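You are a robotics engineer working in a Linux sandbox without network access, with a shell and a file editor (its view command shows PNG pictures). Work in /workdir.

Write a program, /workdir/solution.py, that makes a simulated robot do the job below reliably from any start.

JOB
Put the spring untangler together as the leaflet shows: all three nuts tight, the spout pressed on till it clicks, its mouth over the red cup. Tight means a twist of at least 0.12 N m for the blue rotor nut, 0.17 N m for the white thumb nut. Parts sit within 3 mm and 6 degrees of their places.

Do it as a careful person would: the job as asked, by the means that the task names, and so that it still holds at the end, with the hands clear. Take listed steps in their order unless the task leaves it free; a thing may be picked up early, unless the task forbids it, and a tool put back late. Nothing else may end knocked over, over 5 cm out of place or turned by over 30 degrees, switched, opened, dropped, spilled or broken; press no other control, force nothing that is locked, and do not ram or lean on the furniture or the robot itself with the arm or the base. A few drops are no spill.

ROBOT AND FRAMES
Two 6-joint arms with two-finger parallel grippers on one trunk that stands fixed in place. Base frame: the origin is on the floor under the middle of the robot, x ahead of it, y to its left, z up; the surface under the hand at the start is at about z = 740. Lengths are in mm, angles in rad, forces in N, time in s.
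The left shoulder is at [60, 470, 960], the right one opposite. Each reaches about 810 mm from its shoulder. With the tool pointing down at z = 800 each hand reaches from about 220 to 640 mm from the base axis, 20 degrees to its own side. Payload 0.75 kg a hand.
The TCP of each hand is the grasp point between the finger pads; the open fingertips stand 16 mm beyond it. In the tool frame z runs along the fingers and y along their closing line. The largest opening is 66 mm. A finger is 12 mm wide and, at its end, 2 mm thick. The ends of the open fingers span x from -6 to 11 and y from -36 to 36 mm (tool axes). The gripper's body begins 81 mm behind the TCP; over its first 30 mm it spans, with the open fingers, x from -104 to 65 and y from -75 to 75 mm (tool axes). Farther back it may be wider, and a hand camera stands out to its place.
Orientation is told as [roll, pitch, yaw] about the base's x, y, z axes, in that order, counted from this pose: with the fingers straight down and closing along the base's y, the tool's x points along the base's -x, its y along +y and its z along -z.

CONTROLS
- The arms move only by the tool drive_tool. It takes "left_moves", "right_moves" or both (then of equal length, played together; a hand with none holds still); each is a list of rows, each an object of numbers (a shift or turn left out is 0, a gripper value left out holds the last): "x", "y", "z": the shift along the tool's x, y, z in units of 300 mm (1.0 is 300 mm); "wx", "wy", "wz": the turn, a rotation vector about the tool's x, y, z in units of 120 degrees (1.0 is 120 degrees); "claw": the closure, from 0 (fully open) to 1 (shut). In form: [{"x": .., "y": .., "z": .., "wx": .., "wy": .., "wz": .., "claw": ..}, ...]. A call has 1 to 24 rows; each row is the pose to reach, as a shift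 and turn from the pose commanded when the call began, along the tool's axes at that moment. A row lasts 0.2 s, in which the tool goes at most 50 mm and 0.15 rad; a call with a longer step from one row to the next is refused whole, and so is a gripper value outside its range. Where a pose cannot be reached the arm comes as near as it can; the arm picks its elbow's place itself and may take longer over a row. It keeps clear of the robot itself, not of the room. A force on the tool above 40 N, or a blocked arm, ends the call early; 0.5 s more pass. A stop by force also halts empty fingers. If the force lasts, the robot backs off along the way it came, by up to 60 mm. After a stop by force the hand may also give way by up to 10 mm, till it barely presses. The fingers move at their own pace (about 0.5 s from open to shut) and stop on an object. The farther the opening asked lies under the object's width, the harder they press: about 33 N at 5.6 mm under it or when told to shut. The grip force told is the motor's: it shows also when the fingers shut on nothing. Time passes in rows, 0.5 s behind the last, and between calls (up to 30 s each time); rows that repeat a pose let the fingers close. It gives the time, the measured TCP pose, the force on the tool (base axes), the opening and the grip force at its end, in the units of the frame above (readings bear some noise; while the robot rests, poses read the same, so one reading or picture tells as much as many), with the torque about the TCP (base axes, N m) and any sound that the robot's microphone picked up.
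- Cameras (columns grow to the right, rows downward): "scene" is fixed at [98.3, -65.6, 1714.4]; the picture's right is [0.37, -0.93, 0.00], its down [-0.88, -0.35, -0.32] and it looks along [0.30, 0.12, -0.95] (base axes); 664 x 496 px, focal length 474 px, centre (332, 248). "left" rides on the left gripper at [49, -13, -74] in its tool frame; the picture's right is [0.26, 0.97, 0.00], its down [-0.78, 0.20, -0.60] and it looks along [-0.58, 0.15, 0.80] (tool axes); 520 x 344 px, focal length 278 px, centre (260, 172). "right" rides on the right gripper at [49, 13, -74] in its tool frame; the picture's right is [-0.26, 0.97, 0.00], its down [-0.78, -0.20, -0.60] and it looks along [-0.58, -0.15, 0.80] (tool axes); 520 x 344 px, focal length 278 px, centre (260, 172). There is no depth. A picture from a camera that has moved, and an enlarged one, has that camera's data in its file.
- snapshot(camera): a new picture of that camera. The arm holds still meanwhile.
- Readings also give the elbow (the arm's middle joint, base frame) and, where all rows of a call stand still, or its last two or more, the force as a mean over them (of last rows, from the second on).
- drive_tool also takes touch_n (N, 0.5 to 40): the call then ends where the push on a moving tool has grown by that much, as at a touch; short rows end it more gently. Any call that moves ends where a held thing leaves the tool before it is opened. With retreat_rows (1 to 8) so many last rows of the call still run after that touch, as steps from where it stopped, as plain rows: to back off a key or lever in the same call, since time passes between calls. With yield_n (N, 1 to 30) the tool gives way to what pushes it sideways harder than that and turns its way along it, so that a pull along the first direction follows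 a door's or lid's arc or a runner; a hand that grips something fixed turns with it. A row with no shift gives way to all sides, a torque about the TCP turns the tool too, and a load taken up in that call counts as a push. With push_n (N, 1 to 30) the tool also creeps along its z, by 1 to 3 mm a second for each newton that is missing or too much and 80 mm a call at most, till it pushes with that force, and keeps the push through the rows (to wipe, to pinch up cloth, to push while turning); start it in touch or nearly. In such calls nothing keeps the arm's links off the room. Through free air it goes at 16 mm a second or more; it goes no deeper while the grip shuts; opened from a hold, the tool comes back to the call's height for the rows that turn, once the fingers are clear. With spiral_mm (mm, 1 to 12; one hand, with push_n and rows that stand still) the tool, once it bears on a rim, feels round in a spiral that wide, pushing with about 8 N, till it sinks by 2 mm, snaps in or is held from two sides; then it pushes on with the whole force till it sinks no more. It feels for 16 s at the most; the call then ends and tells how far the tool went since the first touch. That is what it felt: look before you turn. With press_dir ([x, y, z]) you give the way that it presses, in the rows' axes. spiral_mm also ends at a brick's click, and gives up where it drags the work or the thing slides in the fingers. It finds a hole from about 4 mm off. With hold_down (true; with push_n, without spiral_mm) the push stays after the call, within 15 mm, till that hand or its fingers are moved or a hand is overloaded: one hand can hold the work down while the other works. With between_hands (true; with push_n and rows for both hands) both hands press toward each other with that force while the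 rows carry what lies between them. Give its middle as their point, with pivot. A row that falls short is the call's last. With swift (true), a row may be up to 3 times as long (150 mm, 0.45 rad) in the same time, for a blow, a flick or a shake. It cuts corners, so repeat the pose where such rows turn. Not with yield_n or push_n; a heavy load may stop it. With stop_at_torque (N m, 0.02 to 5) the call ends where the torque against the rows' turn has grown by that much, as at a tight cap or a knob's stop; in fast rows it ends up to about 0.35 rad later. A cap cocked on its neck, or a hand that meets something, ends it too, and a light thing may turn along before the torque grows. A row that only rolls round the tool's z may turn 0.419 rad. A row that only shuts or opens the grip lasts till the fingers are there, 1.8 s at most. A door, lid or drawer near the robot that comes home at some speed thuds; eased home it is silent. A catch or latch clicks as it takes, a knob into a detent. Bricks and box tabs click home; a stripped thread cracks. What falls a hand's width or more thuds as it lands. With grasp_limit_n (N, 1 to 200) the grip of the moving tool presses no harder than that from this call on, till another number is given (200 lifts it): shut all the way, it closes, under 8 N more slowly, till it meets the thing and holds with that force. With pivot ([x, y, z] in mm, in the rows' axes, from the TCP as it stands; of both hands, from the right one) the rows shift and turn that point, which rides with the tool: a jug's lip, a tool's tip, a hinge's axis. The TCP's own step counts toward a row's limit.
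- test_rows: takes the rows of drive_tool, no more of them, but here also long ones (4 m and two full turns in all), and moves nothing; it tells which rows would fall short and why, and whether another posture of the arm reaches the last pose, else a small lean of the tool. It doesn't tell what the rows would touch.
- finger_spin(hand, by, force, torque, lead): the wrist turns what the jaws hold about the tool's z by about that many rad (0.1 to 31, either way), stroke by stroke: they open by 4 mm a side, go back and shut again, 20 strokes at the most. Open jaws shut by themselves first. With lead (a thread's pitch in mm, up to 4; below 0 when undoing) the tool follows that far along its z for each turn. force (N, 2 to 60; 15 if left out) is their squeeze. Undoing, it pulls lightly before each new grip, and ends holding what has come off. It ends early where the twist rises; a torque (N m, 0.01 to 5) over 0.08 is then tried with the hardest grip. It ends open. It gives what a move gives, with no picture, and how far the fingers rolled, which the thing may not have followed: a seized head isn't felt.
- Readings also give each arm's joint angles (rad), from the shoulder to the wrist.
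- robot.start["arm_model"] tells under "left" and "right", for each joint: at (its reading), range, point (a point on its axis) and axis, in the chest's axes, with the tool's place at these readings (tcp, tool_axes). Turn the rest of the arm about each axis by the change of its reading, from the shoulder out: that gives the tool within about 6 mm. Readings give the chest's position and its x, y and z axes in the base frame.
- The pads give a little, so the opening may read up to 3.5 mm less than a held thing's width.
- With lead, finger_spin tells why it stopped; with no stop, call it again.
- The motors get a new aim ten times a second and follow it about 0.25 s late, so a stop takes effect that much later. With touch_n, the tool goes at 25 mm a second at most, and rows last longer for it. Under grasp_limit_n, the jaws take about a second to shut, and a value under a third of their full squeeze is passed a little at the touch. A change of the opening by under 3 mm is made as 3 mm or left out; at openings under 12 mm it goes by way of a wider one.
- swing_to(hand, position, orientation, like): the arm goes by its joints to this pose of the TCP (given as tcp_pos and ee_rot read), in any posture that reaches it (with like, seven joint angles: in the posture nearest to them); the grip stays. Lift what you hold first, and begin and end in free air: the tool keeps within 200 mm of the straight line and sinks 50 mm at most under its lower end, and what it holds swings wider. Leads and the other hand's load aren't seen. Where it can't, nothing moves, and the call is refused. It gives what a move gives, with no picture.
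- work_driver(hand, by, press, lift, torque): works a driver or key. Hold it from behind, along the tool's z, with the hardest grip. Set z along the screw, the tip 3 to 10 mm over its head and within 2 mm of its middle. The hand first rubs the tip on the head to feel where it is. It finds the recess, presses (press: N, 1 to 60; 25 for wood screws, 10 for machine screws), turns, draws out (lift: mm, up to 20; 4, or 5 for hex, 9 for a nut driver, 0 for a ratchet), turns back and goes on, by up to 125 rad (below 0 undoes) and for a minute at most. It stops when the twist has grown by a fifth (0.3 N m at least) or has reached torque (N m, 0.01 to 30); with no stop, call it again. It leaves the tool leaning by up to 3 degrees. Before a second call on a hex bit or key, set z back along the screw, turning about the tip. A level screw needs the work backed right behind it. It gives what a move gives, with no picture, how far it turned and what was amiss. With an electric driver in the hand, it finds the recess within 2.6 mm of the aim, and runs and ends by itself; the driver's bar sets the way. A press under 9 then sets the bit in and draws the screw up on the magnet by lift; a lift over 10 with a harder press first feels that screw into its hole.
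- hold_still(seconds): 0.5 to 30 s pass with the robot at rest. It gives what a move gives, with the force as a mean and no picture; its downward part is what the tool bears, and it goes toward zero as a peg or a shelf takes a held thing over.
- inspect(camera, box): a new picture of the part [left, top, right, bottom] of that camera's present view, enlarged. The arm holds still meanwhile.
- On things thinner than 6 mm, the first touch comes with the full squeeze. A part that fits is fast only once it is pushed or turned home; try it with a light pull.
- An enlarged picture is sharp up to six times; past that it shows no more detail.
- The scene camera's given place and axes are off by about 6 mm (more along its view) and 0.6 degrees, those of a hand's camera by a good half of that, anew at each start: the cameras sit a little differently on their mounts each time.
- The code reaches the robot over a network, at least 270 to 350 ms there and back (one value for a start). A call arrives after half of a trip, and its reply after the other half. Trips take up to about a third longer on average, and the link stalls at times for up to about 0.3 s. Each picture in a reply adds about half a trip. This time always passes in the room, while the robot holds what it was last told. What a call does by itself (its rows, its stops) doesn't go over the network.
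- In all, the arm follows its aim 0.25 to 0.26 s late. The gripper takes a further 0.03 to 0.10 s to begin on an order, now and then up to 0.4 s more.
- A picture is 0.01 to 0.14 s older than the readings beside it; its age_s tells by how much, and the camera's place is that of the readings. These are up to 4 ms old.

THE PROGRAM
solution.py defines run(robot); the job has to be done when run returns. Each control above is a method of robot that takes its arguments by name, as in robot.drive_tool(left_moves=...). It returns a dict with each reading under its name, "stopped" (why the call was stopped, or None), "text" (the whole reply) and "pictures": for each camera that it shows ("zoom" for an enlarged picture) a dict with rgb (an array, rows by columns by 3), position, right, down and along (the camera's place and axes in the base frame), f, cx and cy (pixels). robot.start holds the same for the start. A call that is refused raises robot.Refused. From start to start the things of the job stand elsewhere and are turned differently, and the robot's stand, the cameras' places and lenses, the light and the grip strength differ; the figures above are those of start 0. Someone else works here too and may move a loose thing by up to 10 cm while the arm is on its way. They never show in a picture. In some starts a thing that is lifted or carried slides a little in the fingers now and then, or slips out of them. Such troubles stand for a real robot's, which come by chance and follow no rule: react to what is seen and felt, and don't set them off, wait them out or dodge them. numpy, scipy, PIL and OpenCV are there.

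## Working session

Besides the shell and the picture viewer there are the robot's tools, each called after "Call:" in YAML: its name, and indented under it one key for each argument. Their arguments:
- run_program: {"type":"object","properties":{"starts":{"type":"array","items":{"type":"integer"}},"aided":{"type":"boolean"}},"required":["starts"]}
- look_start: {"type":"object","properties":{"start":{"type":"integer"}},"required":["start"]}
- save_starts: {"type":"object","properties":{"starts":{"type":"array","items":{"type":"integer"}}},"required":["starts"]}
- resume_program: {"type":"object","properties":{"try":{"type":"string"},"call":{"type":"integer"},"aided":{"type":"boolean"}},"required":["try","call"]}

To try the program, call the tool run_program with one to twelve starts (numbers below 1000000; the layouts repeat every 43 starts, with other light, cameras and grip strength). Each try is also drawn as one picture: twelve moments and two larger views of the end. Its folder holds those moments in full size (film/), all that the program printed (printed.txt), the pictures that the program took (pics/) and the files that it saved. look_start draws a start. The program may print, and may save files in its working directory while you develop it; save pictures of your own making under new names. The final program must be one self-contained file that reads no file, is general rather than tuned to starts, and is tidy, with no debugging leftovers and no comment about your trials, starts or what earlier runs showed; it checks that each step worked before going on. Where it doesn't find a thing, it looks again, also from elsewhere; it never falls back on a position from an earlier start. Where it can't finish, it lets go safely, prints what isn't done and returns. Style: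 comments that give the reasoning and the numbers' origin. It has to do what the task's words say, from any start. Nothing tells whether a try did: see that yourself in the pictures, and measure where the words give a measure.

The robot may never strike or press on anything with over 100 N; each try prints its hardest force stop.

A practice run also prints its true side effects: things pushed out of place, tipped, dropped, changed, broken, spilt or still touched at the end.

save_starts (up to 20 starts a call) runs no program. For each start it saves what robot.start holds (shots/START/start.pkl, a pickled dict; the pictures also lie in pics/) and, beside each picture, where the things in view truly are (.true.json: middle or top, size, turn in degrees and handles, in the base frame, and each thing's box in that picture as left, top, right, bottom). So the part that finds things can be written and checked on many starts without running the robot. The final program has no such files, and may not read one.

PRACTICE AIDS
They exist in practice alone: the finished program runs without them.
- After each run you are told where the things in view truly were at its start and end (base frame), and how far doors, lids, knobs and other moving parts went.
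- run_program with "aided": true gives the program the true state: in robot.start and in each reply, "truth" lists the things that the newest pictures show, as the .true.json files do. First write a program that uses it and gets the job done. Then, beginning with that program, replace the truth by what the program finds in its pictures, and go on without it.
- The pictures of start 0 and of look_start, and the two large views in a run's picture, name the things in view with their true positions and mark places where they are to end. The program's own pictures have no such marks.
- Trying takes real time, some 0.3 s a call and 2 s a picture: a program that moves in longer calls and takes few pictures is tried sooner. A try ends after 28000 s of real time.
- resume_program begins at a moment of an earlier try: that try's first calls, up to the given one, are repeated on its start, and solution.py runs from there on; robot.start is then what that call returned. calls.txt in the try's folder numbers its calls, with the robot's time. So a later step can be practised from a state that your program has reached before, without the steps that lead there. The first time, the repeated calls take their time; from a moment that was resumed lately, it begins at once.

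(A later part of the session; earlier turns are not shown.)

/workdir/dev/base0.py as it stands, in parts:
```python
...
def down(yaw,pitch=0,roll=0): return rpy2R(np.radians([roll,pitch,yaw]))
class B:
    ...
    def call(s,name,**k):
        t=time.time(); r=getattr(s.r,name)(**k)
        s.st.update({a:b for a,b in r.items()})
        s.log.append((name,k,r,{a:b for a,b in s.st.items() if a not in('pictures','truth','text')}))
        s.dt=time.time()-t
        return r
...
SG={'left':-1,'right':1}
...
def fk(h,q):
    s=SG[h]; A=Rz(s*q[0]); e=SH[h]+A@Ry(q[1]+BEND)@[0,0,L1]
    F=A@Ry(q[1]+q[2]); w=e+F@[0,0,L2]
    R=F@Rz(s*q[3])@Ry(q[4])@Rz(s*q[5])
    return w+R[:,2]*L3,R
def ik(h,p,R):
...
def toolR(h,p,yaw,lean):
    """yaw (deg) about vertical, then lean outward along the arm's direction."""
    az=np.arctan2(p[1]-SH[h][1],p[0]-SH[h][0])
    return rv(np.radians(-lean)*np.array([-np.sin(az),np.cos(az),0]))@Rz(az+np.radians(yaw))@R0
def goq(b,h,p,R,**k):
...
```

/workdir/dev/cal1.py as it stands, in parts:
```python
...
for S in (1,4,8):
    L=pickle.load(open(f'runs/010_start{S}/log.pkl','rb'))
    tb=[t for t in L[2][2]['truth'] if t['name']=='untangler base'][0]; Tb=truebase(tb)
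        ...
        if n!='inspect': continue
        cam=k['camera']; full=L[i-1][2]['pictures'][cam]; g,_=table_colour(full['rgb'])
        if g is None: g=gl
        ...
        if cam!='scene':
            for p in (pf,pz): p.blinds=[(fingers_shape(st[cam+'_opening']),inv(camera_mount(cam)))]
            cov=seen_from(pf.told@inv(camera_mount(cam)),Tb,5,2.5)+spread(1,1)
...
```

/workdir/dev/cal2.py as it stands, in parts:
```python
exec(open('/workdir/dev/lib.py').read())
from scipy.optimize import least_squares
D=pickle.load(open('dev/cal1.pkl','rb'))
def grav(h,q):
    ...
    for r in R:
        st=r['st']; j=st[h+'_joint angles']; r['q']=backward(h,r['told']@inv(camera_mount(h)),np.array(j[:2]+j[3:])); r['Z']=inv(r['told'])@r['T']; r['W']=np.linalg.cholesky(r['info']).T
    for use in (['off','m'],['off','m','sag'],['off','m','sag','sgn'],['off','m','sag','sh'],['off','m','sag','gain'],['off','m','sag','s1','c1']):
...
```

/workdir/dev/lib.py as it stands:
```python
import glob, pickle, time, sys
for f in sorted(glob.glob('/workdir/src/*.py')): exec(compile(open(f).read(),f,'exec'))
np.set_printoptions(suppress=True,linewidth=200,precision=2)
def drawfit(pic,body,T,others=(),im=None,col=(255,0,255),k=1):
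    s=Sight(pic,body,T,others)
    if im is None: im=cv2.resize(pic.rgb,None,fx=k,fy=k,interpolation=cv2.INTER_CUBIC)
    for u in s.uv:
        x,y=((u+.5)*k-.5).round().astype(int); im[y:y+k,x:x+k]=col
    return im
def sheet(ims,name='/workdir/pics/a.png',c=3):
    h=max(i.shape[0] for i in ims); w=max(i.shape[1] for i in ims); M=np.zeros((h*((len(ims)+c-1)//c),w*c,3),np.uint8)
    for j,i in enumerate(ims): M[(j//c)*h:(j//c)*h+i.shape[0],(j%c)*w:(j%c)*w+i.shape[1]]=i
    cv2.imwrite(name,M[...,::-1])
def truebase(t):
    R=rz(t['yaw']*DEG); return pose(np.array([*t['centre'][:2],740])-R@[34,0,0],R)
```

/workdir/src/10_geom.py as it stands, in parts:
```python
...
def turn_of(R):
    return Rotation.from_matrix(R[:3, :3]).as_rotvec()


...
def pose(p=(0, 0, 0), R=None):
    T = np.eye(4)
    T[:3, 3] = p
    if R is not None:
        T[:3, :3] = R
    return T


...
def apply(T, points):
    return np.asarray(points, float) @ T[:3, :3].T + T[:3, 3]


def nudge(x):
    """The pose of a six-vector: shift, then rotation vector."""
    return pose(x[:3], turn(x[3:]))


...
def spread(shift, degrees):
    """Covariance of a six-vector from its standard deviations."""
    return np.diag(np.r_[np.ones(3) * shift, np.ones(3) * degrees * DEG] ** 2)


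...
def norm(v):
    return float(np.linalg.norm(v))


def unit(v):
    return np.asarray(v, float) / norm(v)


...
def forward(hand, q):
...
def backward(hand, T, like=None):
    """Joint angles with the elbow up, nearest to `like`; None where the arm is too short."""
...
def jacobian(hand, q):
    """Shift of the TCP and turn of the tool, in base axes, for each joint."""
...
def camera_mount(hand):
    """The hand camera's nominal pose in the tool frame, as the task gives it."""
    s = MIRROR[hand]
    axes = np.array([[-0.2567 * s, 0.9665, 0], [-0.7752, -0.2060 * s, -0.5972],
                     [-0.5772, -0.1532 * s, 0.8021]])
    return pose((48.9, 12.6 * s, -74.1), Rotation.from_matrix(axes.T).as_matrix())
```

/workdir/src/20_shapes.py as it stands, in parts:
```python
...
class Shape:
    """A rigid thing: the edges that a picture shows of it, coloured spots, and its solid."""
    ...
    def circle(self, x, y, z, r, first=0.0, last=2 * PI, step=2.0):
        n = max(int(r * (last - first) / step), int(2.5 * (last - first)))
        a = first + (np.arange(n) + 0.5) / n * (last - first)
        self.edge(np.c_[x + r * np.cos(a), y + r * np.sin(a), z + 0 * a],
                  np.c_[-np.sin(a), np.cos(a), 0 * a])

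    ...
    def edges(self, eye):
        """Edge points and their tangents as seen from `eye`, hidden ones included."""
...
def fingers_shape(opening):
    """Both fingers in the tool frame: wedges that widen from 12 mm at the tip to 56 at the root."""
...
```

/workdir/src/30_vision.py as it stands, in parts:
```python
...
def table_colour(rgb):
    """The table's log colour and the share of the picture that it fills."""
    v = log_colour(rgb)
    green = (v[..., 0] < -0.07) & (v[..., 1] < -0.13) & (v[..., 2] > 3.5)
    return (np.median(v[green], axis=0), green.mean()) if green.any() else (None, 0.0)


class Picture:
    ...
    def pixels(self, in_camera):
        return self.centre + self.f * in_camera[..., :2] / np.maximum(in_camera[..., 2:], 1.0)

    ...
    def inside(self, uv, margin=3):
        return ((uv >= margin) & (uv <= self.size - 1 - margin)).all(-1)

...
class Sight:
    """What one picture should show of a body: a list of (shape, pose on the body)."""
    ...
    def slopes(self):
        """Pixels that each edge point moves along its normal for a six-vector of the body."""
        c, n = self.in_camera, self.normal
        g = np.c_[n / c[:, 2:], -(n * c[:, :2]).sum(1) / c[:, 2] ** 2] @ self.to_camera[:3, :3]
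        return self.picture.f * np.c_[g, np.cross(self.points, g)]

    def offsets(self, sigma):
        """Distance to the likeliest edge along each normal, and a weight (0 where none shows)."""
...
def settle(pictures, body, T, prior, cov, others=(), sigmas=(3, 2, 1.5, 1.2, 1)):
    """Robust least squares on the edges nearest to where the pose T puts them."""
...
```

```bash
cd /workdir && cat >> dev/lib.py <<'EOF'
def logged(builder):
    calls=[]; orig={n:getattr(Shape,n) for n in ('circle','line','cone')}
    def mk(n):
        def f(self,*a,**k): calls.append((n,a,k)); return orig[n](self,*a,**k)
        return f
    for n in orig: setattr(Shape,n,mk(n))
    try: s=builder()
    finally:
        for n in orig: setattr(Shape,n,orig[n])
    return s,calls
def prim_params(calls):
    out=[]
    for i,(n,a,k) in enumerate(calls):
        if n=='circle': out+=[(i,'z'),(i,'r'),(i,'x')]
        elif n=='line': out+=[(i,'z'),(i,'n')]
        elif k.get('outline',True): out+=[(i,'r'),(i,'x'),(i,'y')]
    return out
def rebuild(s0,calls,params,th):
    """same point counts as s0, displaced"""
    import copy
    s=copy.copy(s0); P=[]; limbs=[]; d={p:t for p,t in zip(params,th)}
    for i,(n,a,k) in enumerate(calls):
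        g=lambda c: d.get((i,c),0.)
        t=Shape(); getattr(t,n)(*a,**k)
        if n=='circle':
            c=np.array(a[:3],float); P.append(c+(t.points-c)*(1+g('r')/a[3])+[g('x'),0,g('z')])
        elif n=='line':
            nn=np.cross(t.tangents[0],UP); P.append(t.points+g('z')*UP+g('n')*nn)
        elif t.limbs:
            x,y,z0,z1,r0,r1=t.limbs[0]; limbs.append((x+g('x'),y+g('y'),z0,z1,r0+g('r'),r1+g('r')))
    s.points=np.vstack(P); s.limbs=limbs
    return s
EOF
cat > dev/cal3.py <<'EOF'
exec(open('/workdir/dev/lib.py').read())
D=pickle.load(open('dev/cal1.pkl','rb'))
s0,calls=logged(base_shape); params=prim_params(calls); NP=len(params); th=np.zeros(NP)
def grav(h,q):
    J=jacobian(h,q); z=forward(h,q)[:3,2]
    return -(J[:3]+np.cross(J[3:].T,-110*z).T)[2]/300
SIG=np.r_[[.03]*6,1e-6,[.005]*4,1e-6,4,4,4,.005,.005,.005]
def model(h,q,x): 
    x=x*SIG; return forward(h,q+x[:6]+x[6:12]*grav(h,q))@camera_mount(h)@nudge(x[12:])
views=[]; arms={}; bases={}
for S in D:
    L=pickle.load(open(f'runs/010_start{S}/log.pkl','rb')); zs=[r['pictures']['zoom'] for n,k,r,st in L if n=='inspect']
    bases[S]=len(bases)
    for r,z in zip(D[S],zs):
        h=r['cam']
        if h=='scene': continue
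        arms.setdefault((S,h),len(arms)); st=r['st']; j=st[h+'_joint angles']
        g,_=table_colour(r['full']['rgb']); p=Picture(z,g); p.blinds=[(fingers_shape(st[h+'_opening']),inv(camera_mount(h)))]
        views.append(dict(S=S,h=h,p=p,q=backward(h,p.told@inv(camera_mount(h)),np.array(j[:2]+j[3:])),T=r['T'],Tb=r['Tb']))
N=NP+18*6+9; X=np.zeros(N); BS=np.array([.5,.5,0,0,0,.007])
def pred(v,X):
    a=NP+18*arms[v['S'],v['h']]; b=NP+108+3*bases[v['S']]
    B=v['Tb']@nudge(np.array([X[b],X[b+1],0,0,0,X[b+2]])*BS)
    return v['p'].told@inv(model(v['h'],v['q'],X[a:a+18]))@B, list(range(a,a+18))+[b,b+1,b+2]
for it in range(6):
    H=np.eye(N); g=-X.copy(); sh=rebuild(s0,calls,params,X[:NP]); E=[]; rms=[]
    per=[rebuild(s0,calls,params,X[:NP]+1e-4*np.eye(NP)[k]) for k in range(NP)]
    for v in views:
        T,idx=pred(v,X); A=np.array([gap(T,pred(v,X+1e-4*np.eye(N)[k])[0])/1e-4 for k in idx]).T
        T0=v['T'] if it<2 else T
        s=Sight(v['p'],[(sh,np.eye(4))],T0); d,w=s.offsets(1.3); J=s.slopes(); d=d-J@gap(T0,T)
        eye=inv(s.to_camera)[:3,3]; P0=sh.edges(eye)[0]
        ids=np.abs(P0[None]-s.points[:,None]).sum(2).argmin(1)
        Sj=np.zeros((len(d),NP))
        for k,pk in enumerate(per):
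            Pk=pk.edges(eye)[0]
            if len(Pk)==len(P0): Sj[:,k]=((Pk-P0)[ids]*J[:,:3]).sum(1)/1e-4
        r0=d+(J@gap(T0,T)); ww=.1*w/(1+(r0/.8)**2)
        M=np.c_[Sj,J@A]; ii=list(range(NP))+idx
        H[np.ix_(ii,ii)]+=M.T@(ww[:,None]*M); g[ii]+=M.T@(ww*d); rms.append(np.sqrt((ww*r0**2).sum()/ww.sum()))
        if it==5:
            f=settle([v['p']],[(sh,np.eye(4))],T,T,spread(30,10),sigmas=(1.5,1.2,1)); e=gap(T,f.T); E.append(np.r_[e[:3]+np.cross(e[3:],[0,0,100]),e[3:]/DEG,f.edges])
    X+=np.linalg.solve(H,g); print(it,np.mean(rms))
C=np.linalg.inv(H); E=np.array(E); print(E.mean(0),E.std(0))
for i,(n,a,k) in enumerate(calls):
    t=' '.join('%s %+.2f(%.2f)'%(c,X[j],C[j,j]**.5) for j,(ii,c) in enumerate(params) if ii==i)
    if t: print(n,np.round(np.hstack(a),1),t)
for k,a in arms.items(): x=X[NP+18*a:NP+18*a+18]*SIG; print(k,x[:6]/DEG,x[7:11]/DEG,x[12:15],x[15:]/DEG)
print(X[-9:])
pickle.dump({k:X[NP+18*a:NP+18*a+18]*SIG for k,a in arms.items()},open('dev/cal3.pkl','wb'))
EOF
time python3 dev/cal3.py
```

```text
0 0.46992265881065054
1 0.6400196442838195
2 0.48968880002453613
3 0.4783819208639365
4 0.47594974705543946
5 0.475340172414446
[-0.03  0.05  0.04 -0.04  0.01  0.02  0.83] [0.23 0.24 0.32 0.17 0.17 0.08 0.03]
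line [-58. -62.  10. -58.  62.  10.] z +0.35(0.23) n -0.79(0.18)
line [126. -62.  10. -58. -62.  10.] z +0.77(0.21) n -0.27(0.05)
line [126.  62.  10. 126. -62.  10.] z +0.06(0.22) n +0.79(0.19)
line [-58.  62.  10. 126.  62.  10.] z +0.17(0.22) n +0.16(0.05)
cone [ 0.   0.  10.  66.  41.7] r +0.20(0.07) x -0.41(0.20) y -0.46(0.09)
circle [ 0.   0.  10.  41.7] z +1.56(0.25) r +0.13(0.10) x -0.60(0.19)
circle [ 0  0 66 47] z +0.08(0.22) r -0.03(0.09) x -0.53(0.19)
circle [ 0.  0. 72. 47.] z +0.44(0.18) r +0.10(0.03) x -0.55(0.18)
circle [ 0.   0.  76.2 36. ] z +0.42(0.18) r +0.01(0.03) x -0.59(0.18)
line [-10.   47.   71.4 -10.   61.   71.4] z +0.14(0.26) n -0.69(0.21)
line [-10.   61.   71.4  10.   61.   71.4] z +0.00(0.24) n -0.28(0.09)
line [10.  61.  71.4 10.  47.  71.4] z +0.19(0.26) n +0.49(0.21)
cone [  0.   52.   72.  165.    2.8] r +0.05(0.02) x -0.34(0.18) y +0.07(0.04)
circle [  0.  52. 166.   2.] z +0.10(0.20) r -0.08(0.08) x -0.32(0.20)
line [-10.  -47.   71.4 -10.  -61.   71.4] z +0.50(0.26) n +0.70(0.20)
line [-10.  -61.   71.4  10.  -61.   71.4] z +0.57(0.22) n +0.17(0.08)
line [ 10.  -61.   71.4  10.  -47.   71.4] z +0.48(0.25) n -0.44(0.20)
cone [  0.  -52.   72.  165.    2.8] r +0.04(0.02) x -0.34(0.18) y +0.08(0.04)
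circle [  0. -52. 166.   2.] z +0.41(0.19) r +0.00(0.07) x -0.32(0.20)
circle [ 0.   0.  80.3  7. ] z +0.38(0.20) r -0.09(0.06) x -0.58(0.19)
cone [ 0.   0.  80.3 95.4  3.9] r -0.19(0.12) x -0.54(0.25) y -0.01(0.10)
cone [  0.    0.   95.4 109.    2.8] r +0.02(0.10) x -0.66(0.24) y +0.09(0.10)
circle [  0.   0. 110.   2.] z -0.36(0.20) r -0.13(0.06) x -0.43(0.19)
cone [92.   0.  10.  66.  11.5] r +0.35(0.07) x -0.69(0.21) y +0.03(0.09)
cone [92.   0.  66.  78.  28.3] r +0.18(0.08) x -0.53(0.21) y +0.05(0.10)
circle [92.   0.  66.  28.3] z +0.18(0.22) r +0.11(0.07) x -0.57(0.19)
circle [92.   0.  78.  28.3] z +0.87(0.19) r +0.22(0.03) x -0.69(0.18)
circle [92.  0. 78. 25.] z -0.20(0.19) r -0.32(0.03) x -0.63(0.18)
(1, 'left') [-0.7  -0.27  0.41  2.01 -1.15  0.55] [ 0.11 -0.37  0.14 -0.05] [0.59 4.22 0.99] [-0.15  0.16  0.1 ]
(1, 'right') [ 0.3  -0.29  0.56 -0.44 -2.44  0.2 ] [ 0.2  -0.3   0.11  0.17] [-0.35  3.63 -6.9 ] [-0.11 -0.14 -0.1 ]
(4, 'left') [-0.73 -0.56  0.66  2.54 -0.63  1.71] [ 0.09 -0.03  0.07 -0.17] [-0.97  3.8   1.25] [ 0.19  0.02 -0.04]
(4, 'right') [-0.72 -0.21  0.39  1.52  0.4   1.95] [ 0.04  0.02 -0.29 -0.38] [-4.07  0.09  5.96] [ 0.06 -0.06  0.05]
(8, 'left') [ 0.12  0.36 -0.57  0.93 -0.09  0.11] [-0.09 -0.18  0.13  0.31] [-2.03 -2.04  4.5 ] [0.02 0.19 0.15]
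(8, 'right') [-0.82 -0.21  0.03  1.15  1.66  1.01] [-0.03 -0.16 -0.08  0.12] [-1.09 -3.21  6.15] [0.07 0.06 0.08]
[-0.7   8.72  1.39 -2.03 -4.63  0.09 -3.98 -4.18 -0.58]
real	0m57.590s
user	1m43.812s
sys	0m1.475s
```

```bash
cd /workdir && python3 - <<'EOF'
import pickle,numpy as np
for i in (0,1,4,8,15):
    s=pickle.load(open(f'shots/{i}/start.pkl','rb')); print(i,s['chest position'],s['chest axes'], s['arm_model']['left'].keys())
print(s['arm_model']['left'])
EOF
sed -i "s/^    for use in .*/    for use in (['off','m','sh'],['off','m','sag','sh']):/; s/if len(use)==3: print.*/print('      off',P['off']\/DEG,'sag',P['sag']\/DEG,'m',P['m'][:3],P['m'][3:]\/DEG,'sh',P['sh'][:3],P['sh'][3:]\/DEG)/" dev/cal2.py && python3 dev/cal2.py
```

```text
0 [-0.0, 0.0, 960.1] [[1.0, 0.0, 0.0], [0.0, 1.0, 0.0], [0.0, 0.0, 1.0]] dict_keys(['at', 'range', 'point', 'axis', 'slides', 'tcp', 'tool_axes'])
1 [0.1, 0.1, 960.0] [[1.0, -0.0002, 0.0], [0.0002, 1.0, 0.0], [0.0, 0.0, 1.0]] dict_keys(['at', 'range', 'point', 'axis', 'slides', 'tcp', 'tool_axes'])
4 [-0.1, 0.3, 960.1] [[1.0, -0.0002, 0.0], [0.0002, 1.0, 0.0], [0.0, 0.0, 1.0]] dict_keys(['at', 'range', 'point', 'axis', 'slides', 'tcp', 'tool_axes'])
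8 [0.1, -0.1, 959.8] [[1.0, -0.0002, 0.0], [0.0002, 1.0, 0.0], [0.0, 0.0, 1.0]] dict_keys(['at', 'range', 'point', 'axis', 'slides', 'tcp', 'tool_axes'])
15 [0.1, -0.1, 960.1] [[1.0, -0.0002, 0.0], [0.0002, 1.0, 0.0], [0.0, 0.0, 1.0]] dict_keys(['at', 'range', 'point', 'axis', 'slides', 'tcp', 'tool_axes'])
{'at': [0.95208, 0.50841, 0.0, 0.95051, -0.00035, 1.6996, 0.94544], 'range': [[-3.05433, 3.05433], [-1.81514, 1.22173], [0.0, 0.0], [0.03491, 3.10669], [-3.05433, 3.05433], [-1.8326, 2.19911], [-3.05433, 3.05433]], 'point': [[60.0, 470.0, -48.0], [60.0, 470.0, 0.0], [60.0, 470.0, 0.0], [174.9, 308.7, 233.1], [290.2, 146.8, 255.4], [347.8, 65.8, 266.6], [346.8, 67.3, 161.9]], 'axis': [[0.0, 0.0, -1.0], [0.8146, 0.58, 0.0], [0.0, 0.0, 0.0], [0.8146, 0.58, 0.0], [-0.5764, 0.8095, -0.1117], [0.8146, 0.58, 0.0003], [0.0095, -0.0139, 0.9999]], 'slides': [False, False, False, False, False, False, False], 'tcp': [346.0, 68.6, 66.9], 'tool_axes': [[-0.9999, 0.0056, 0.0088], [0.0058, 0.9999, 0.0138], [-0.0088, 0.0139, -0.9999]]}
1 left off+m+sh           cost 38 rms [0.16 0.19 0.27 0.13 0.11 0.06]
      off [-0.26 -0.01 -0.07  2.   -1.26  0.45] sag [0. 0. 0. 0. 0. 0.] m [0.39 3.18 2.07] [-0.21  0.22  0.09] sh [-2.47  5.    0.09] [-0.19  0.08  0.03]
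1 left off+m+sag+sh       cost 34 rms [0.17 0.18 0.28 0.13 0.11 0.06]
      off [-0.26  0.08  0.    2.01 -1.21  0.46] sag [ 0.   -0.06 -0.14 -0.34 -0.32  0.  ] m [0.38 3.72 1.21] [-0.23  0.22  0.09] sh [-2.34  4.93 -0.76] [-0.15  0.1   0.03]
1 right off+m+sh           cost 44 rms [0.28 0.2  0.32 0.11 0.08 0.07]
      off [ 0.12  0.25 -0.04 -0.43 -2.39  0.14] sag [0. 0. 0. 0. 0. 0.] m [-0.73  2.96 -6.56] [-0.17 -0.11 -0.05] sh [-7.47  0.74  0.81] [-0.22 -0.24  0.01]
1 right off+m+sag+sh       cost 33 rms [0.26 0.16 0.28 0.09 0.08 0.07]
      off [ 0.14 -0.21  0.71 -0.44 -2.5   0.18] sag [-0.    0.13 -0.49  0.04  0.58  0.  ] m [-0.61  3.2  -6.52] [-0.13 -0.12 -0.05] sh [-6.77  1.2   0.54] [-0.27 -0.17  0.02]
4 left off+m+sh           cost 42 rms [0.21 0.19 0.29 0.09 0.05 0.06]
      off [-0.63  0.25  0.46  2.55 -0.7   1.62] sag [0. 0. 0. 0. 0. 0.] m [-1.22  4.55  1.51] [ 0.33  0.1  -0.13] sh [ 0.15  3.02 -0.2 ] [-0.15 -0.56  0.07]
4 left off+m+sag+sh       cost 41 rms [0.2  0.19 0.29 0.1  0.05 0.06]
      off [-0.63  0.29  0.47  2.54 -0.7   1.62] sag [-0.    0.01  0.    0.39  0.13 -0.  ] m [-1.18  4.41  1.78] [ 0.34  0.09 -0.13] sh [ 0.14  3.02 -0.02] [-0.2  -0.62  0.07]
4 right off+m+sh           cost 56 rms [0.31 0.41 0.47 0.11 0.09 0.09]
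      off [-0.54  0.15  0.41  1.5   0.28  1.81] sag [0. 0. 0. 0. 0. 0.] m [-3.97  0.19  6.94] [ 0.16 -0.15  0.23] sh [1.17 1.44 0.92] [ 0.04 -0.34 -0.06]
4 right off+m+sag+sh       cost 55 rms [0.31 0.41 0.45 0.11 0.09 0.09]
      off [-0.55  0.1   0.33  1.51  0.31  1.81] sag [ 0.    0.01  0.06 -0.32 -0.21 -0.  ] m [-3.99  0.47  6.53] [ 0.16 -0.14  0.24] sh [1.28 1.6  0.43] [ 0.01 -0.33 -0.06]
8 left off+m+sh           cost 41 rms [0.2  0.24 0.39 0.11 0.11 0.08]
      off [-0.07 -0.24 -0.69  0.89 -0.    0.09] sag [0. 0. 0. 0. 0. 0.] m [-2.3  -2.12  4.17] [-0.02  0.24  0.21] sh [-2.32  1.19 -0.74] [-0.01  0.52  0.01]
8 left off+m+sag+sh       cost 34 rms [0.2  0.22 0.38 0.12 0.11 0.07]
      off [-0.08 -0.22 -0.67  0.91  0.06  0.08] sag [-0.   -0.09 -0.1  -1.11 -0.82  0.  ] m [-2.26 -1.14  2.67] [-0.05  0.23  0.21] sh [-2.26  1.04 -2.38] [0.13 0.65 0.01]
8 right off+m+sh           cost 51 rms [0.21 0.25 0.28 0.09 0.07 0.07]
      off [-0.56 -0.5  -0.15  1.14  1.8   0.93] sag [0. 0. 0. 0. 0. 0.] m [-0.13 -2.67  6.17] [ 0.13 -0.11  0.05] sh [ 1.46  1.16 -0.7 ] [ 0.14  0.53 -0.06]
8 right off+m+sag+sh       cost 42 rms [0.22 0.19 0.24 0.07 0.06 0.08]
      off [-0.54 -1.31  0.45  1.15  1.85  0.95] sag [-0.    0.14 -0.35 -0.51 -0.29  0.  ] m [-0.13 -2.13  4.98] [ 0.09 -0.11  0.06] sh [ 2.57  2.43 -2.39] [-0.17  0.75 -0.06]
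```

```bash
cd /workdir && cat > dev/fing0.py <<'EOF'
exec(open('/workdir/dev/lib.py').read())
D=pickle.load(open('dev/cal1.pkl','rb')); X=pickle.load(open('dev/cal3.pkl','rb'))
ims=[]
for S,i in ((8,1),(8,2),(8,4),(4,23),(4,24),(4,26)):
    r=D[S][i]; im=r['full']['rgb']; im=(255*(im/255.)**.6).astype(np.uint8); print(r['cam'],r['st'][r['cam']+'_opening'],r['full']['f']); ims.append(im[90:])
sheet(ims,c=3)
EOF
python3 dev/fing0.py
```

```text
left 65.9 278.0
left 46.0 278.0
left 26.1 278.0
right 65.9 278.0
right 45.9 278.0
right 25.9 278.0
```

View /workdir/pics/a.png

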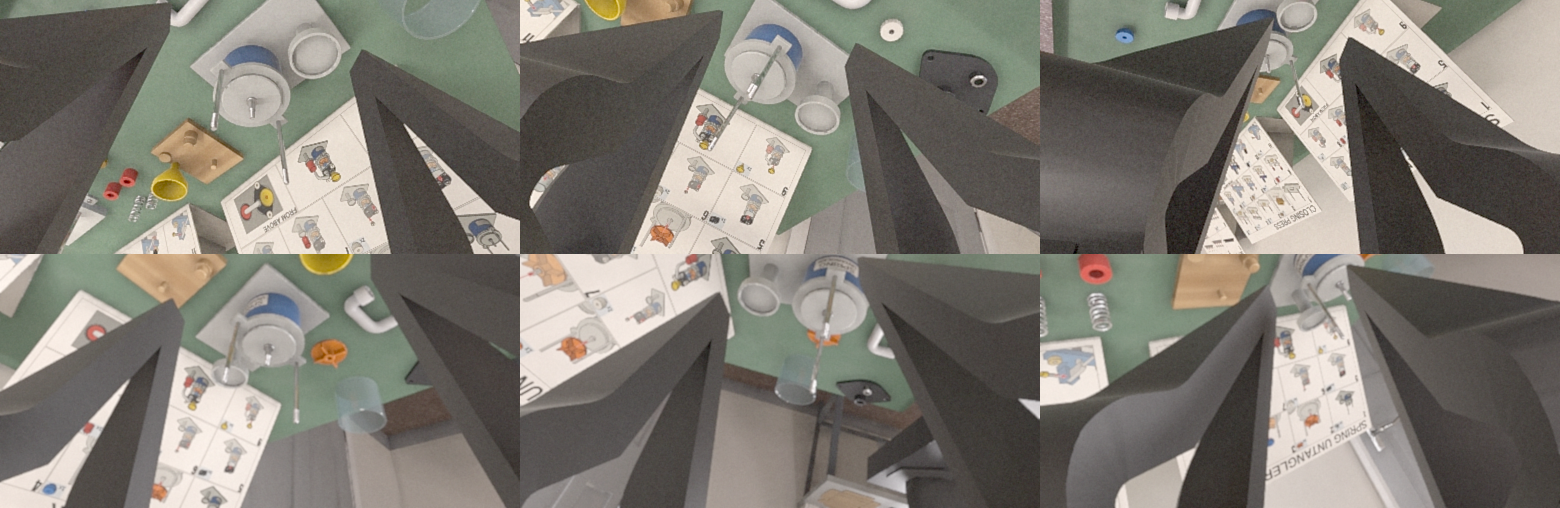

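```bash
cd /workdir && cat > dev/fing1.py <<'EOF'
exec(open('/workdir/dev/lib.py').read())
from scipy.optimize import least_squares
D=pickle.load(open('dev/cal1.pkl','rb')); X=pickle.load(open('dev/cal3.pkl','rb'))
V=[]
for S in D:
    for r in D[S][1:]:
        h=r['cam']; g,_=table_colour(r['full']['rgb']); p=Picture(r['full'],g); V.append(dict(S=S,h=h,p=p,o=r['st'][h+'_opening']))
keys=list(X); 
# per finger: tip near (x,y,z), tip far, outer start, outer end, inner end ; y is outward from half opening
F0=np.array([[[8,0,16],[-4,0,16],[8,1.5,16],[18,16,-18],[-13,1.5,-14]]]*2,float)
def lines(F,o):
    out=[]
    for f,side in zip(F,(-1,1)):
        P=f*[1,side,1]+[0,side*o/2,0]
        out+=[(P[0],P[1],5),(P[2],P[3],14),(P[1],P[4],14)]
    P=np.vstack([a+np.linspace(.12,.92,n)[:,None]*(b-a) for a,b,n in out]); T=np.vstack([np.tile(unit(b-a),(n,1)) for a,b,n in out])
    return P,T
def proj(v,x,P):
    k=keys.index((v['S'],v['h'])); M=camera_mount(v['h'])@nudge(X[keys[k]][12:]+x[30+6*k:36+6*k]*[.5,.5,.8,.002,.002,.002])
    return v['p'].pixels(apply(inv(M),P))
x=np.zeros(30+36)
for sg in (14,9,6,3,2,1.5):
    obs=[]
    for v in V:
        P,T=lines(F0+x[:30].reshape(2,5,3)*2,v['o']); uv=proj(v,x,P); t=proj(v,x,P+.05*T)-uv; n=np.c_[t[:,1],-t[:,0]]/np.linalg.norm(t,axis=1,keepdims=True)
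        s=Sight.__new__(Sight); s.picture=v['p']; s.uv=uv; s.normal=n; d,w=s.offsets(sg); w*=v['p'].inside(uv); obs.append((uv+d[:,None]*n,n,w))
    def res(x):
        F=F0+x[:30].reshape(2,5,3)*2
        return np.r_[np.concatenate([((proj(v,x,lines(F,v['o'])[0])-u)*n).sum(1)*w for v,(u,n,w) in zip(V,obs)])*.3,x*.5]
    o=least_squares(res,x,loss='cauchy',f_scale=.3*max(.6,sg*.4),max_nfev=8); x=o.x; r=res(x)[:-66]/.3; print(sg,np.median(abs(r)),np.mean(abs(r)<1))
print(F0+x[:30].reshape(2,5,3)*2); print(x[30:].reshape(6,6)*[.5,.5,.8,.11,.11,.11])
print(np.median(r.reshape(len(V),-1),0))
ims=[]
for i in (89,90,92,67,68,70):
    v=V[i-1]; im=(255*(v['p'].rgb/255.)**.6).astype(np.uint8)
    for u in proj(v,x,lines(F0+x[:30].reshape(2,5,3)*2,v['o'])[0]): cv2.circle(im,tuple(u.round().astype(int).tolist()),1,(255,0,255),-1)
    ims.append(im[60:300,60:460])
sheet(ims,c=3)
EOF
time python3 dev/fing1.py
```

```text
14 0.7121397144730517 0.5964187327823691
9 0.17949782477328277 0.9505280073461891
6 0.1379256955272645 0.977157943067034
3 0.12997296202991995 0.9799127640036731
2 0.12807808203599594 0.9811753902662994
1.5 0.12631732229041318 0.982208448117539
[[[  8.     0.08  16.09]
  [ -1.16  -0.05  15.54]
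  [  8.51   1.66  16.14]
  [ 15.5   16.29 -17.93]
  [-11.55   2.8  -14.07]]

 [[  8.     0.2   15.94]
  [ -1.21   0.09  15.6 ]
  [  8.4    1.99  16.23]
  [ 15.36  16.75 -17.88]
  [-11.65   2.95 -14.07]]]
[[-0.09 -1.17  0.93 -0.04 -0.13  0.3 ]
 [ 0.03 -0.18 -0.06  0.01 -0.    0.14]
 [-0.42  0.09  0.09 -0.01 -0.02  0.06]
 [ 0.44 -0.21  0.9   0.    0.03 -0.12]
 [-0.48  0.3  -0.31  0.01 -0.03  0.21]
 [ 1.78  0.05 -0.02  0.01 -0.38  0.02]]
[ 0.06 -0.01 -0.03 -0.03  0.05 -0.03  0.01  0.03  0.   -0.   -0.01 -0.02 -0.02  0.    0.    0.01 -0.01  0.01 -0.02 -0.01 -0.02 -0.02 -0.01 -0.01 -0.   -0.02  0.02  0.04  0.01  0.01  0.03 -0.02 -0.02
 -0.05  0.02  0.05  0.01 -0.05  0.   -0.03 -0.03 -0.01 -0.03 -0.02 -0.01 -0.02 -0.02 -0.02 -0.    0.    0.03  0.02 -0.01  0.01  0.01 -0.01 -0.01  0.03  0.03  0.    0.    0.02 -0.   -0.01 -0.01  0.01]
real	1m31.548s
user	1m34.975s
sys	0m0.651s
```

```bash
cd /workdir && head -c 1500 runs/009_start1/calls.txt; echo; head -c 3500 runs/009_start1/printed.txt; python3 - <<'EOF'
exec(open('/workdir/dev/lib.py').read())
D=pickle.load(open('dev/cal1.pkl','rb'))
for S in D:
  for h in HANDS:
    A=[]
    for r in D[S]:
        if r['cam']!=h: continue
        st=r['st']; T=pose(st[h+'_tcp_pos'],Rotation.from_euler('xyz',st[h+'_ee_rot']).as_matrix()@DOWN); W=r['told']@inv(camera_mount(h)); g=gap(T,W)
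        A.append(np.r_[W[:3,3]-T[:3,3],T[:3,:3]@g[3:]*1000,g[:3],g[3:]*1000])
    A=np.array(A); print(S,h,A.mean(0),A.std(0))
print(st)
EOF
```

```text
1 2.3 s drive_tool
2 2.6 s snapshot
3 7.2 s drive_tool
4 11.8 s drive_tool
5 13.5 s drive_tool
6 13.8 s snapshot
7 14.2 s inspect
8 14.6 s snapshot
9 16.3 s drive_tool
10 18.3 s drive_tool
11 18.6 s snapshot
12 19.0 s inspect
13 19.4 s snapshot
14 23.1 s drive_tool
15 24.8 s drive_tool
16 25.1 s snapshot
17 25.6 s inspect
18 26.0 s snapshot
19 31.8 s drive_tool
20 33.6 s drive_tool
21 34.0 s snapshot
22 34.5 s inspect
23 34.9 s snapshot
24 40.4 s drive_tool
25 42.0 s drive_tool
26 43.7 s drive_tool
27 44.0 s snapshot
28 45.6 s drive_tool
29 46.6 s drive_tool
30 47.0 s snapshot
31 48.7 s drive_tool
32 49.8 s drive_tool
33 50.2 s snapshot
34 52.4 s drive_tool
35 52.7 s snapshot
36 54.6 s drive_tool
37 56.5 s drive_tool
38 58.4 s drive_tool
39 60.2 s drive_tool
40 62.1 s drive_tool
41 63.3 s drive_tool
42 64.5 s drive_tool
43 65.8 s drive_tool
44 67.0 s drive_tool
45 67.3 s snapshot
46 68.7 s drive_tool
47 69.9 s drive_tool
48 71.2 s drive_tool
49 72.4 s drive_tool
50 74.4 s drive_tool
51 75.9 s drive_tool
52 76.2 s snapshot

[0.69376722 0.41575668 1.82374886 2.93422288 0.96597705 2.89989199]
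[]
66.1 0.0 [0.69 0.41 0.   1.84 2.94 0.97 2.9 ]
[0.69376722 0.41575668 1.82374886 2.93422288 0.96597705 2.89989199]
[]
0.0 25.7 [0.69 0.42 0.   1.83 2.94 0.96 2.9 ]
[0.69376722 0.41575668 1.82374886 2.93422288 0.96597705 1.32909566]
[]
0.0 25.9 [0.7  0.42 0.   1.83 2.94 0.97 1.32]
[ 0.69376722  0.41575668  1.82374886  2.93422288  0.96597705 -1.81249699]
[]
26.0 0.1 [ 0.69  0.42  0.    1.82  2.93  0.96 -1.8 ]
[496.95283885 -26.51346376 813.        ] [497.7, -27.7, 813.4] []
56.0 33.0 [([509.0, 28.0, 823.0], -103.0, 0)]
[488.6, -23.0, 812.6] [15.9, -18.0, -0.3] [([504.0, 32.0, 823.0], -104.0, 0)] []
[475.5, -13.5, 812.0] [15.6, -15.9, 0.0] [([493.0, 40.0, 823.0], -106.0, 0)] []
[464.0, -4.5, 811.8] [16.4, -16.4, 0.8] [([482.0, 48.0, 823.0], -107.0, 0)] []
[450.7, 4.8, 811.4] [13.1, -13.1, -1.0] [([470.0, 57.0, 823.0], -107.0, 0)] []
[436.9, 13.4, 811.0] [15.6, -13.7, -0.4] [([457.0, 65.0, 823.0], -108.0, 0)] []
[433.9, 14.6, 811.3] [11.0, -9.5, -5.9] [([454.0, 66.0, 823.0], -108.0, 0)] []
[429.9, 15.9, 811.4] [12.3, -13.1, -9.4] [([450.0, 67.0, 823.0], -108.0, 0)] []
[425.7, 17.2, 812.0] [10.4, -11.9, -10.9] [([446.0, 69.0, 823.0], -108.0, 0)] []
[422.4, 18.0, 812.0] [10.9, -13.9, -13.3] [([443.0, 69.0, 823.0], -108.0, 0)] []
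[423.6, 18.0, 812.7] [8.5, -11.5, -7.1] [([443.0, 70.0, 824.0], -108.0, 0)] []
[425.7, 17.7, 813.5] [4.0, -3.6, -3.6] [([445.0, 70.0, 824.0], -107.0, 1)] []
[428.0, 16.5, 814.7] [0.8, 0.8, -0.6] [([446.0, 69.0, 825.0], -106.0, 1)] []
[428.6, 14.4, 812.2] [-1.7, 2.7, 0.0] [([446.0, 67.0, 823.0], -105.0, 0)] []
1 left [ 0.21 -0.58 -0.36  0.48  0.11 -0.28 -0.46 -0.28  0.47 -0.15  0.78  0.34] [0.26 0.28 0.22 0.76 0.76 0.74 0.29 0.28 0.18 0.55 0.74 0.66]
1 right [-0.94 -0.13 -0.14 -0.6   0.34  1.15  0.04  0.68 -0.15 -0.31  0.79 -1.15] [0.33 0.22 0.19 0.7  0.79 0.79 0.53 0.54 0.23 0.82 0.65 0.63]
4 left [ 0.52 -0.11 -0.45  0.37  0.83 -0.93 -0.32 -0.15  0.51  0.23  0.91  0.88] [0.31 0.26 0.2  0.74 0.82 0.6  0.4  0.31 0.19 0.83 0.78 0.55]
4 right [ 0.11 -0.99 -0.16 -0.36  0.38 -0.27  0.37 -0.   -0.14 -0.21  0.58  0.21] [0.26 0.31 0.19 0.64 0.74 0.56 0.5  0.84 0.32 0.63 0.74 0.51]
8 left [ 0.25  0.29 -0.4  -0.03 -0.03 -0.8  -0.22 -0.22  0.35  0.23  0.27  0.84] [0.3  0.37 0.2  0.57 0.73 0.67 0.42 0.37 0.18 0.64 0.54 0.64]
8 right [ 0.78 -0.35 -0.13 -0.76 -0.06  0.64  0.08 -0.4   0.22 -0.08  0.54 -0.83] [0.28 0.2  0.24 0.59 0.71 0.74 0.66 0.47 0.26 0.64 0.66 0.75]
{'stopped': None, 't': 270.1, 'left_tcp_pos': [248.6, 402.1, 1101.3], 'left_ee_rot': [-0.017, -0.005, 0.0], 'left_contact_force': [0.0, -0.2, -0.1], 'left_ft_torque': [-0.02, 0.0, -0.02], 'left_opening': 26.1, 'left_finger_force': 0.0, 'left_joint angles': [0.332, -0.52, 0.0, 1.92, 0.014, 1.731, 0.333], 'left_elbow': [-31.9, 501.9, 1250.0], 'right_tcp_pos': [422.5, -159.1, 1075.2], 'right_ee_rot': [-0.642, -0.119, 2.106], 'right_contact_force': [0.7, 1.1, -2.8], 'right_ft_torque': [0.01, -0.12, -0.01], 'right_opening': 26.1, 'right_finger_force': 0.1, 'right_joint angles': [0.716, -0.007, 0.0, 1.665, -0.019, 0.833, -1.346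], 'right_elbow': [104.1, -431.9, 1260.0], 'chest position': [0.1, -0.1, 959.8], 'chest axes': [[1.0, 0.0, 0.0], [0.0, 1.0, 0.0], [0.0, 0.0, 1.0]], 'arm_model': {'left': {'at': [0.67352, -0.0082, 0.0, 1.4207, -0.0007, 1.74271, 0.67108], 'range': [[-3.05433, 3.05433], [-1.81514, 1.22173], [0.0, 0.0], [0.03491, 3.10669], [-3.05433, 3.05433], [-1.8326, 2.19911], [-3.05433, 3.05433]], 'point': [[60.0, 470.0, -48.0], [60.0, 470.0, 0.0], [60.0, 470.0, 0.0], [104.6, 434.4, 300.5], [259.0, 311.2, 332.0], [336.2, 249.6, 347.8], [335.1, 250.6, 243.1]], 'axis': [[0.0, 0.0, -1.0], [0.6237, 0.7816, 0.0], [0.0, 0.0, 0.0], [0.6237, 0.7816, 0.0], [-0.7719, 0.6159, -0.1578], [0.6236, 0.7817, 0.0006], [0.0102, -0.0089, 0.9999]], 'slides': [False, False, False, False, False, False, False], 'tcp': [334.2, 251.4, 148.1], 'tool_axes': [[-1.0, 0.0015, 0.0094], [0.0016, 1.0, 0.0089], [-0.0094, 0.0089, -0.9999]]}, 'right': {'at': [1.07634, 0.40544, 0.0, 1.06238, -0.00122, 1.6893, 1.07285], 'range': [[-3.05433, 3.05433], [-1.81514, 1.22173], [0.0, 0.0], [0.03491, 3.10669], [-3.05433, 3.05433], [-1.8326, 2.19911], [-3.05433, 3.05433]], 'point': [[60.0, -470.0, -48.1], [60.0, -470.0, 0.0], [60.0, -470.0, 0.0], [142.1, -317.7, 252.2], [236.5, -142.6, 272.7], [283.8, -55.0, 283.0], [283.1, -56.5, 178.3]], 'axis': [[0.0, 0.0, 1.0], [-0.8802, 0.4746, 0.0], [0.0, 0.0, 0.0], [-0.8802, 0.4746, 0.0], [0.4721, 0.8755, 0.1028], [-0.8801, 0.4747, -0.0012], [-0.0063, -0.0142, -0.9999]], 'slides': [False, False, False, False, False, False, False], 'tcp': [282.6, -57.8, 83.3], 'tool_axes': [[-1.0, -0.0024, 0.0055], [-0.0025, 0.9999, -0.0142], [-0.0055, -0.0142, -0.9999]]}}, "left joints allow a turn about the tool's z of": [3.316, -2.618], "right joints allow a turn about the tool's z of": [4.363, -1.571], 'taken':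 '', '4.51 times; it has an f, cx and cy of its own': '', 'left_mean force': [0.27, -0.01, 0.0], 'right_mean force': [0.56, 1.03, -3.7], '1.99 times; it has an f, cx and cy of its own': '', '2.18 times; it has an f, cx and cy of its own': '', '2.02 times; it has an f, cx and cy of its own': '', '2.63 times; it has an f, cx and cy of its own': '', '1.76 times; it has an f, cx and cy of its own': '', '2.12 times; it has an f, cx and cy of its own': '', '1.66 times; it has an f, cx and cy of its own': '', '1.89 times; it has an f, cx and cy of its own': '', '1.95 times; it has an f, cx and cy of its own': '', '2.32 times; it has an f, cx and cy of its own': '', '1.73 times; it has an f, cx and cy of its own': '', '2.22 times; it has an f, cx and cy of its own': '', '2.08 times; it has an f, cx and cy of its own': '', '2.27 times; it has an f, cx and cy of its own': '', '1.90 times; it has an f, cx and cy of its own': '', '2.04 times; it has an f, cx and cy of its own': '', '1.57 times; it has an f, cx and cy of its own': '', '1.93 times; it has an f, cx and cy of its own': '', '2.41 times; it has an f, cx and cy of its own': '', '2.01 times; it has an f, cx and cy of its own': '', '2.29 times; it has an f, cx and cy of its own': '', '2.42 times; it has an f, cx and cy of its own': '', '2.71 times; it has an f, cx and cy of its own': '', '2.23 times; it has an f, cx and cy of its own': '', '2.25 times; it has an f, cx and cy of its own': '', '2.20 times; it has an f, cx and cy of its own': '', '2.24 times; it has an f, cx and cy of its own': '', '2.09 times; it has an f, cx and cy of its own': '', '2.34 times; it has an f, cx and cy of its own': '', '2.07 times; it has an f, cx and cy of its own': '', '2.55 times; it has an f, cx and cy of its own': '', '2.06 times; it has an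 f, cx and cy of its own': '', '2.52 times; it has an f, cx and cy of its own': ''}
```

```bash
cd /workdir && ls runs/007_start1 runs/008_start1 && head -12 runs/008_start1/calls.txt && python3 - <<'EOF'
exec(open('/workdir/dev/lib.py').read())
out=pickle.load(open(sorted(glob.glob('runs/*/fr.pkl'))[-1],'rb'))
L=pickle.load(open(sorted(glob.glob('runs/008*/log.pkl'))[-1],'rb')) if glob.glob('runs/008*/log.pkl') else []
print([ (n) for n,k,r,s in L[:8]])
q0=out[0][2]
for J in range(6):
    rows=[(q[J]-q0[J],backward('left',pose(p,Rotation.from_euler('xyz',e).as_matrix()@DOWN),q)[J]-q0[J]) for j,k,q,qm,f,t,p,e,pic in out if j==J]
    a=(np.array(rows)*1000).round(1); print(J,' '.join('%g:%g'%tuple(r) for r in a))
EOF
```

```text
runs/007_start1:
calls.txt
film
film.png
fr.pkl
pics
printed.txt
solution.py

runs/008_start1:
calls.txt
film
film.png
pics
printed.txt
solution.py
1 2.3 s drive_tool
2 2.6 s snapshot
3 5.8 s swing_to
4 7.4 s drive_tool
[]
0 0:-1.5 4:3.1 8:6.4 12:9.8 16:15.4 12:16 8:12.8 4:4.9 0:0.1 -4:-0.2 -8:-5.2 -12:-8.4 -16:-12.9 -20:-16.6 -24:-19.5 -16:-18.3 -8:-9 -4:-8.7
1 4:14.9 8:15.6 12:16.6 16:23.5 20:30.7 16:32.2 12:33 8:33.6 4:33.5 0:33.9 -4:32.2 -8:31.4 -12:27 -16:24.7 -20:23.7 -12:21.3 -4:21.7 0:21
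2 5:10.2 10:18.3 15:17.4 20:27.9 25:28.7 20:29.1 15:27 10:24 5:21.5 0:10.4 -5:5.2 -10:-0.5 -15:-9 -20:-13.9 -25:-13.7 -15:-15.1 -5:-11 0:0
3 6:0 12:8.1 18:18.1 24:18.1 30:26.1 24:26.1 18:19.1 12:14.1 6:8.1 0:2.1 -6:-8.9 -12:-8.9 -18:-14 -24:-19 -30:-30.9 -18:-22 -6:-6.9 0:-6.9
4 6:3.1 12:5.7 18:11.6 24:26 30:26.4 24:30.4 18:22.5 12:8.4 6:9 0:0.8 -6:1.4 -12:-9.1 -18:-11.7 -24:-19.1 -30:-18.8 -18:-21.4 -6:-10 0:-5.8
5 6:2.7 12:5.5 18:11.6 24:16.4 30:23.4 24:23.4 18:18.4 12:18.4 6:13.4 0:5.4 -6:0.4 -12:-7.5 -18:-12.5 -24:-18.7 -30:-27.6 -18:-23.7 -6:-9.9 0:-4
```

```bash
cd /workdir && cat > dev/lag1.py <<'EOF'
exec(open('/workdir/dev/lib.py').read())
from scipy.optimize import least_squares
def rd(st,h):
    T=pose(st[h+'_tcp_pos'],Rotation.from_euler('xyz',st[h+'_ee_rot']).as_matrix()@DOWN); j=st[h+'_joint angles']; return T,backward(h,T,np.array(j[:2]+j[3:]))
def grav(h,q):
    J=jacobian(h,q); z=forward(h,q)[:3,2]
    return -(J[:3]+np.cross(J[3:].T,-110*z).T)[2]/300
for S in (1,4,8):
    L=pickle.load(open(f'runs/010_start{S}/log.pkl','rb')); s0=pickle.load(open(f'shots/{S}/start.pkl','rb'))
    for h in HANDS:
        T0,q0=rd(s0,h); C=np.eye(4); rows=[]; qp=q0
        for n,k,r,st in L:
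            if n=='drive_tool' and h+'_moves' in k:
                m=k[h+'_moves'][-1]; x=np.r_[[m[a]*300 for a in 'xyz'],[m['w'+a]*120*DEG for a in 'xyz']]
                if r['stopped'] or 'reach' in r['text']: print('!!',r['stopped'],r['text'][:100])
                C=C@nudge(x); q=rd(st,h)[1]
                if norm(x)>0: dq=q-qp
                else: rows.append((C,q,dq,grav(h,q)))
                qp=q
        Q=np.array([r[1] for r in rows]); SG=np.tanh(np.array([r[2] for r in rows])/.02); G=np.array([r[3] for r in rows])
        def lag(x): return np.array([backward(h,T0@nudge(x[:6])@r[0],r[1])-r[1] for r in rows])*1000
        def res(x): return np.r_[(lag(x)-x[6:12]*SG-x[12:18]*G-x[18:24]*SG*abs(G)).ravel(),x[12:]*.05]
        o=least_squares(res,np.zeros(24),x_scale=[1,1,1,.003,.003,.003]+[1]*18); x=o.x
        print(S,h,'cmd0',(T0@nudge(x[:6]))[:3,3],turn_of((T0@nudge(x[:6]))[:3,:3]@DOWN)*1000,'band',x[6:12],'sag',x[12:18],'bandg',x[18:],'rms',res(x)[:-12].reshape(-1,6).std(0))
print(G.mean(0),G.std(0))
EOF
python3 dev/lag1.py
```

```text
1 left cmd0 [ 310.33  169.96 1110.51] [ 1.1   0.01 -2.12] band [ -0.09  -6.73 -23.8    1.56  -0.22   1.96] sag [  0.    -9.94  -6.54  18.83 -45.79   0.  ] bandg [ 0.   11.25 29.17 19.77  3.09  0.  ] rms [1.76 3.19 3.99 1.74 3.39 2.9 ]
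1 right cmd0 [ 313.55 -162.96 1080.73] [ 5.26 -6.41  3.06] band [  0.79   0.89 -46.81  -0.55   0.68   0.16] sag [  0.   -13.36 -14.02  19.55  50.67  -0.  ] bandg [-0.    7.44 48.48 76.83 42.44  0.  ] rms [2.52 3.78 5.46 2.66 2.8  3.19]
4 left cmd0 [ 309.31  170.72 1083.29] [-2.5  -1.84 -5.75] band [ 0.56 -0.61 10.11  1.03  4.33  0.25] sag [ -0.    -8.32 -13.98 -20.51   4.55   0.  ] bandg [ -0.     7.8   -4.06  -0.28 -14.96   0.  ] rms [3.06 4.76 8.97 2.43 4.69 4.16]
4 right cmd0 [ 324.21 -139.85 1038.38] [-1.65  1.18  4.19] band [-0.18  7.66 22.7   1.64  1.31  1.79] sag [ 0.   -9.84 -6.35 -2.91  1.33 -0.  ] bandg [  0.     1.43 -16.98 -16.85  -6.43   0.  ] rms [2.33 3.71 4.76 2.89 3.52 3.25]
8 left cmd0 [ 332.86  252.22 1115.82] [-3.78 -5.56 -1.  ] band [ 2.21 -1.16 38.1   1.11  5.14  2.24] sag [  0.   -15.79  -7.12 -30.35  -2.74   0.  ] bandg [ -0.     9.4  -32.66   7.09 -45.14   0.  ] rms [2.54 3.76 4.67 3.32 3.83 3.86]
8 right cmd0 [ 282.62  -57.24 1053.07] [ 6.25 -5.72  2.82] band [  0.33 -14.08 -57.08   2.42   1.59   0.95] sag [  0.   -12.06 -12.37 -40.81   8.07  -0.  ] bandg [ -0.    17.41  58.17 -18.92   8.14   0.  ] rms [1.55 3.56 5.23 3.11 3.88 3.38]
[ 0.    1.6   1.09  0.01  0.11 -0.  ] [0.   0.15 0.05 0.03 0.05 0.  ]
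```

```bash
cd /workdir && cat dev/base0.py > solution.py && cat >> solution.py <<'EOF'
def run(robot):
    b=B(robot); rng=np.random.default_rng(1); h='left'
    goq(b,'right',np.array([250,-400,1100.]),down(0))
    p=np.array([440,130,960.]); R=toolR(h,p,20,0); goq(b,h,p,R); q0=ik(h,p,R); aim=[q0.copy()]
    def play(qs,**k):
        p0,Rr=fk(h,aim[0]); rows=[]
        for q in qs:
            pp,RR=fk(h,q); a=Rr.T@(pp-p0)/300; w=Rot.from_matrix(Rr.T@RR).as_rotvec()/np.radians(120)
            rows.append(dict(zip(['x','y','z','wx','wy','wz'],map(float,[*a,*w]))))
        r=b.call('drive_tool',left_moves=rows,**k); aim[0]=qs[-1]
        return ik(h,*b.pose(h))
    A=np.array([.010,.030,.018,.014,.014,.014]); out={}
    for mode in ['step','ramp','dither','dither2','above','hold']:
        rec=[]; qp=play([aim[0]])
        for i in range(24):
            q=q0+rng.uniform(-1,1,6)*[.012,.03,.02,.02,.02,.02]; a=aim[0]
            if mode=='step': qs=[q]
            if mode=='hold': qs=[q]*12
            if mode=='ramp': qs=[a+(q-a)*t for t in np.linspace(0,1,11)[1:]]
            if mode=='dither': qs=[q+A*t*(-1)**k for k,t in enumerate(np.linspace(1,0,14))]
            if mode=='dither2': qs=[q+A*t*(-1)**(k//2) for k,t in enumerate(np.repeat(np.linspace(.8,0,12),2))]
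            if mode=='above': qs=[q-A,q-A,q-A,q]
            m=play(qs); rec.append((q,m,qp,a)); qp=m
        out[mode]=rec; Q,M,P,_=map(np.array,zip(*rec)); E=(M-Q)*1000; S=np.sign(M-P)
        print(mode,'mean',E.mean(0).round(1),'std',E.std(0).round(1),'band',[round(-np.polyfit(S[:,j],E[:,j],1)[0],1) for j in range(6)],'res',[round(np.std(E[:,j]-np.polyval(np.polyfit(S[:,j],E[:,j],1),S[:,j])),1) for j in range(6)])
    pickle.dump(out,open('fr.pkl','wb'))
EOF
```

```text
(no output)
```

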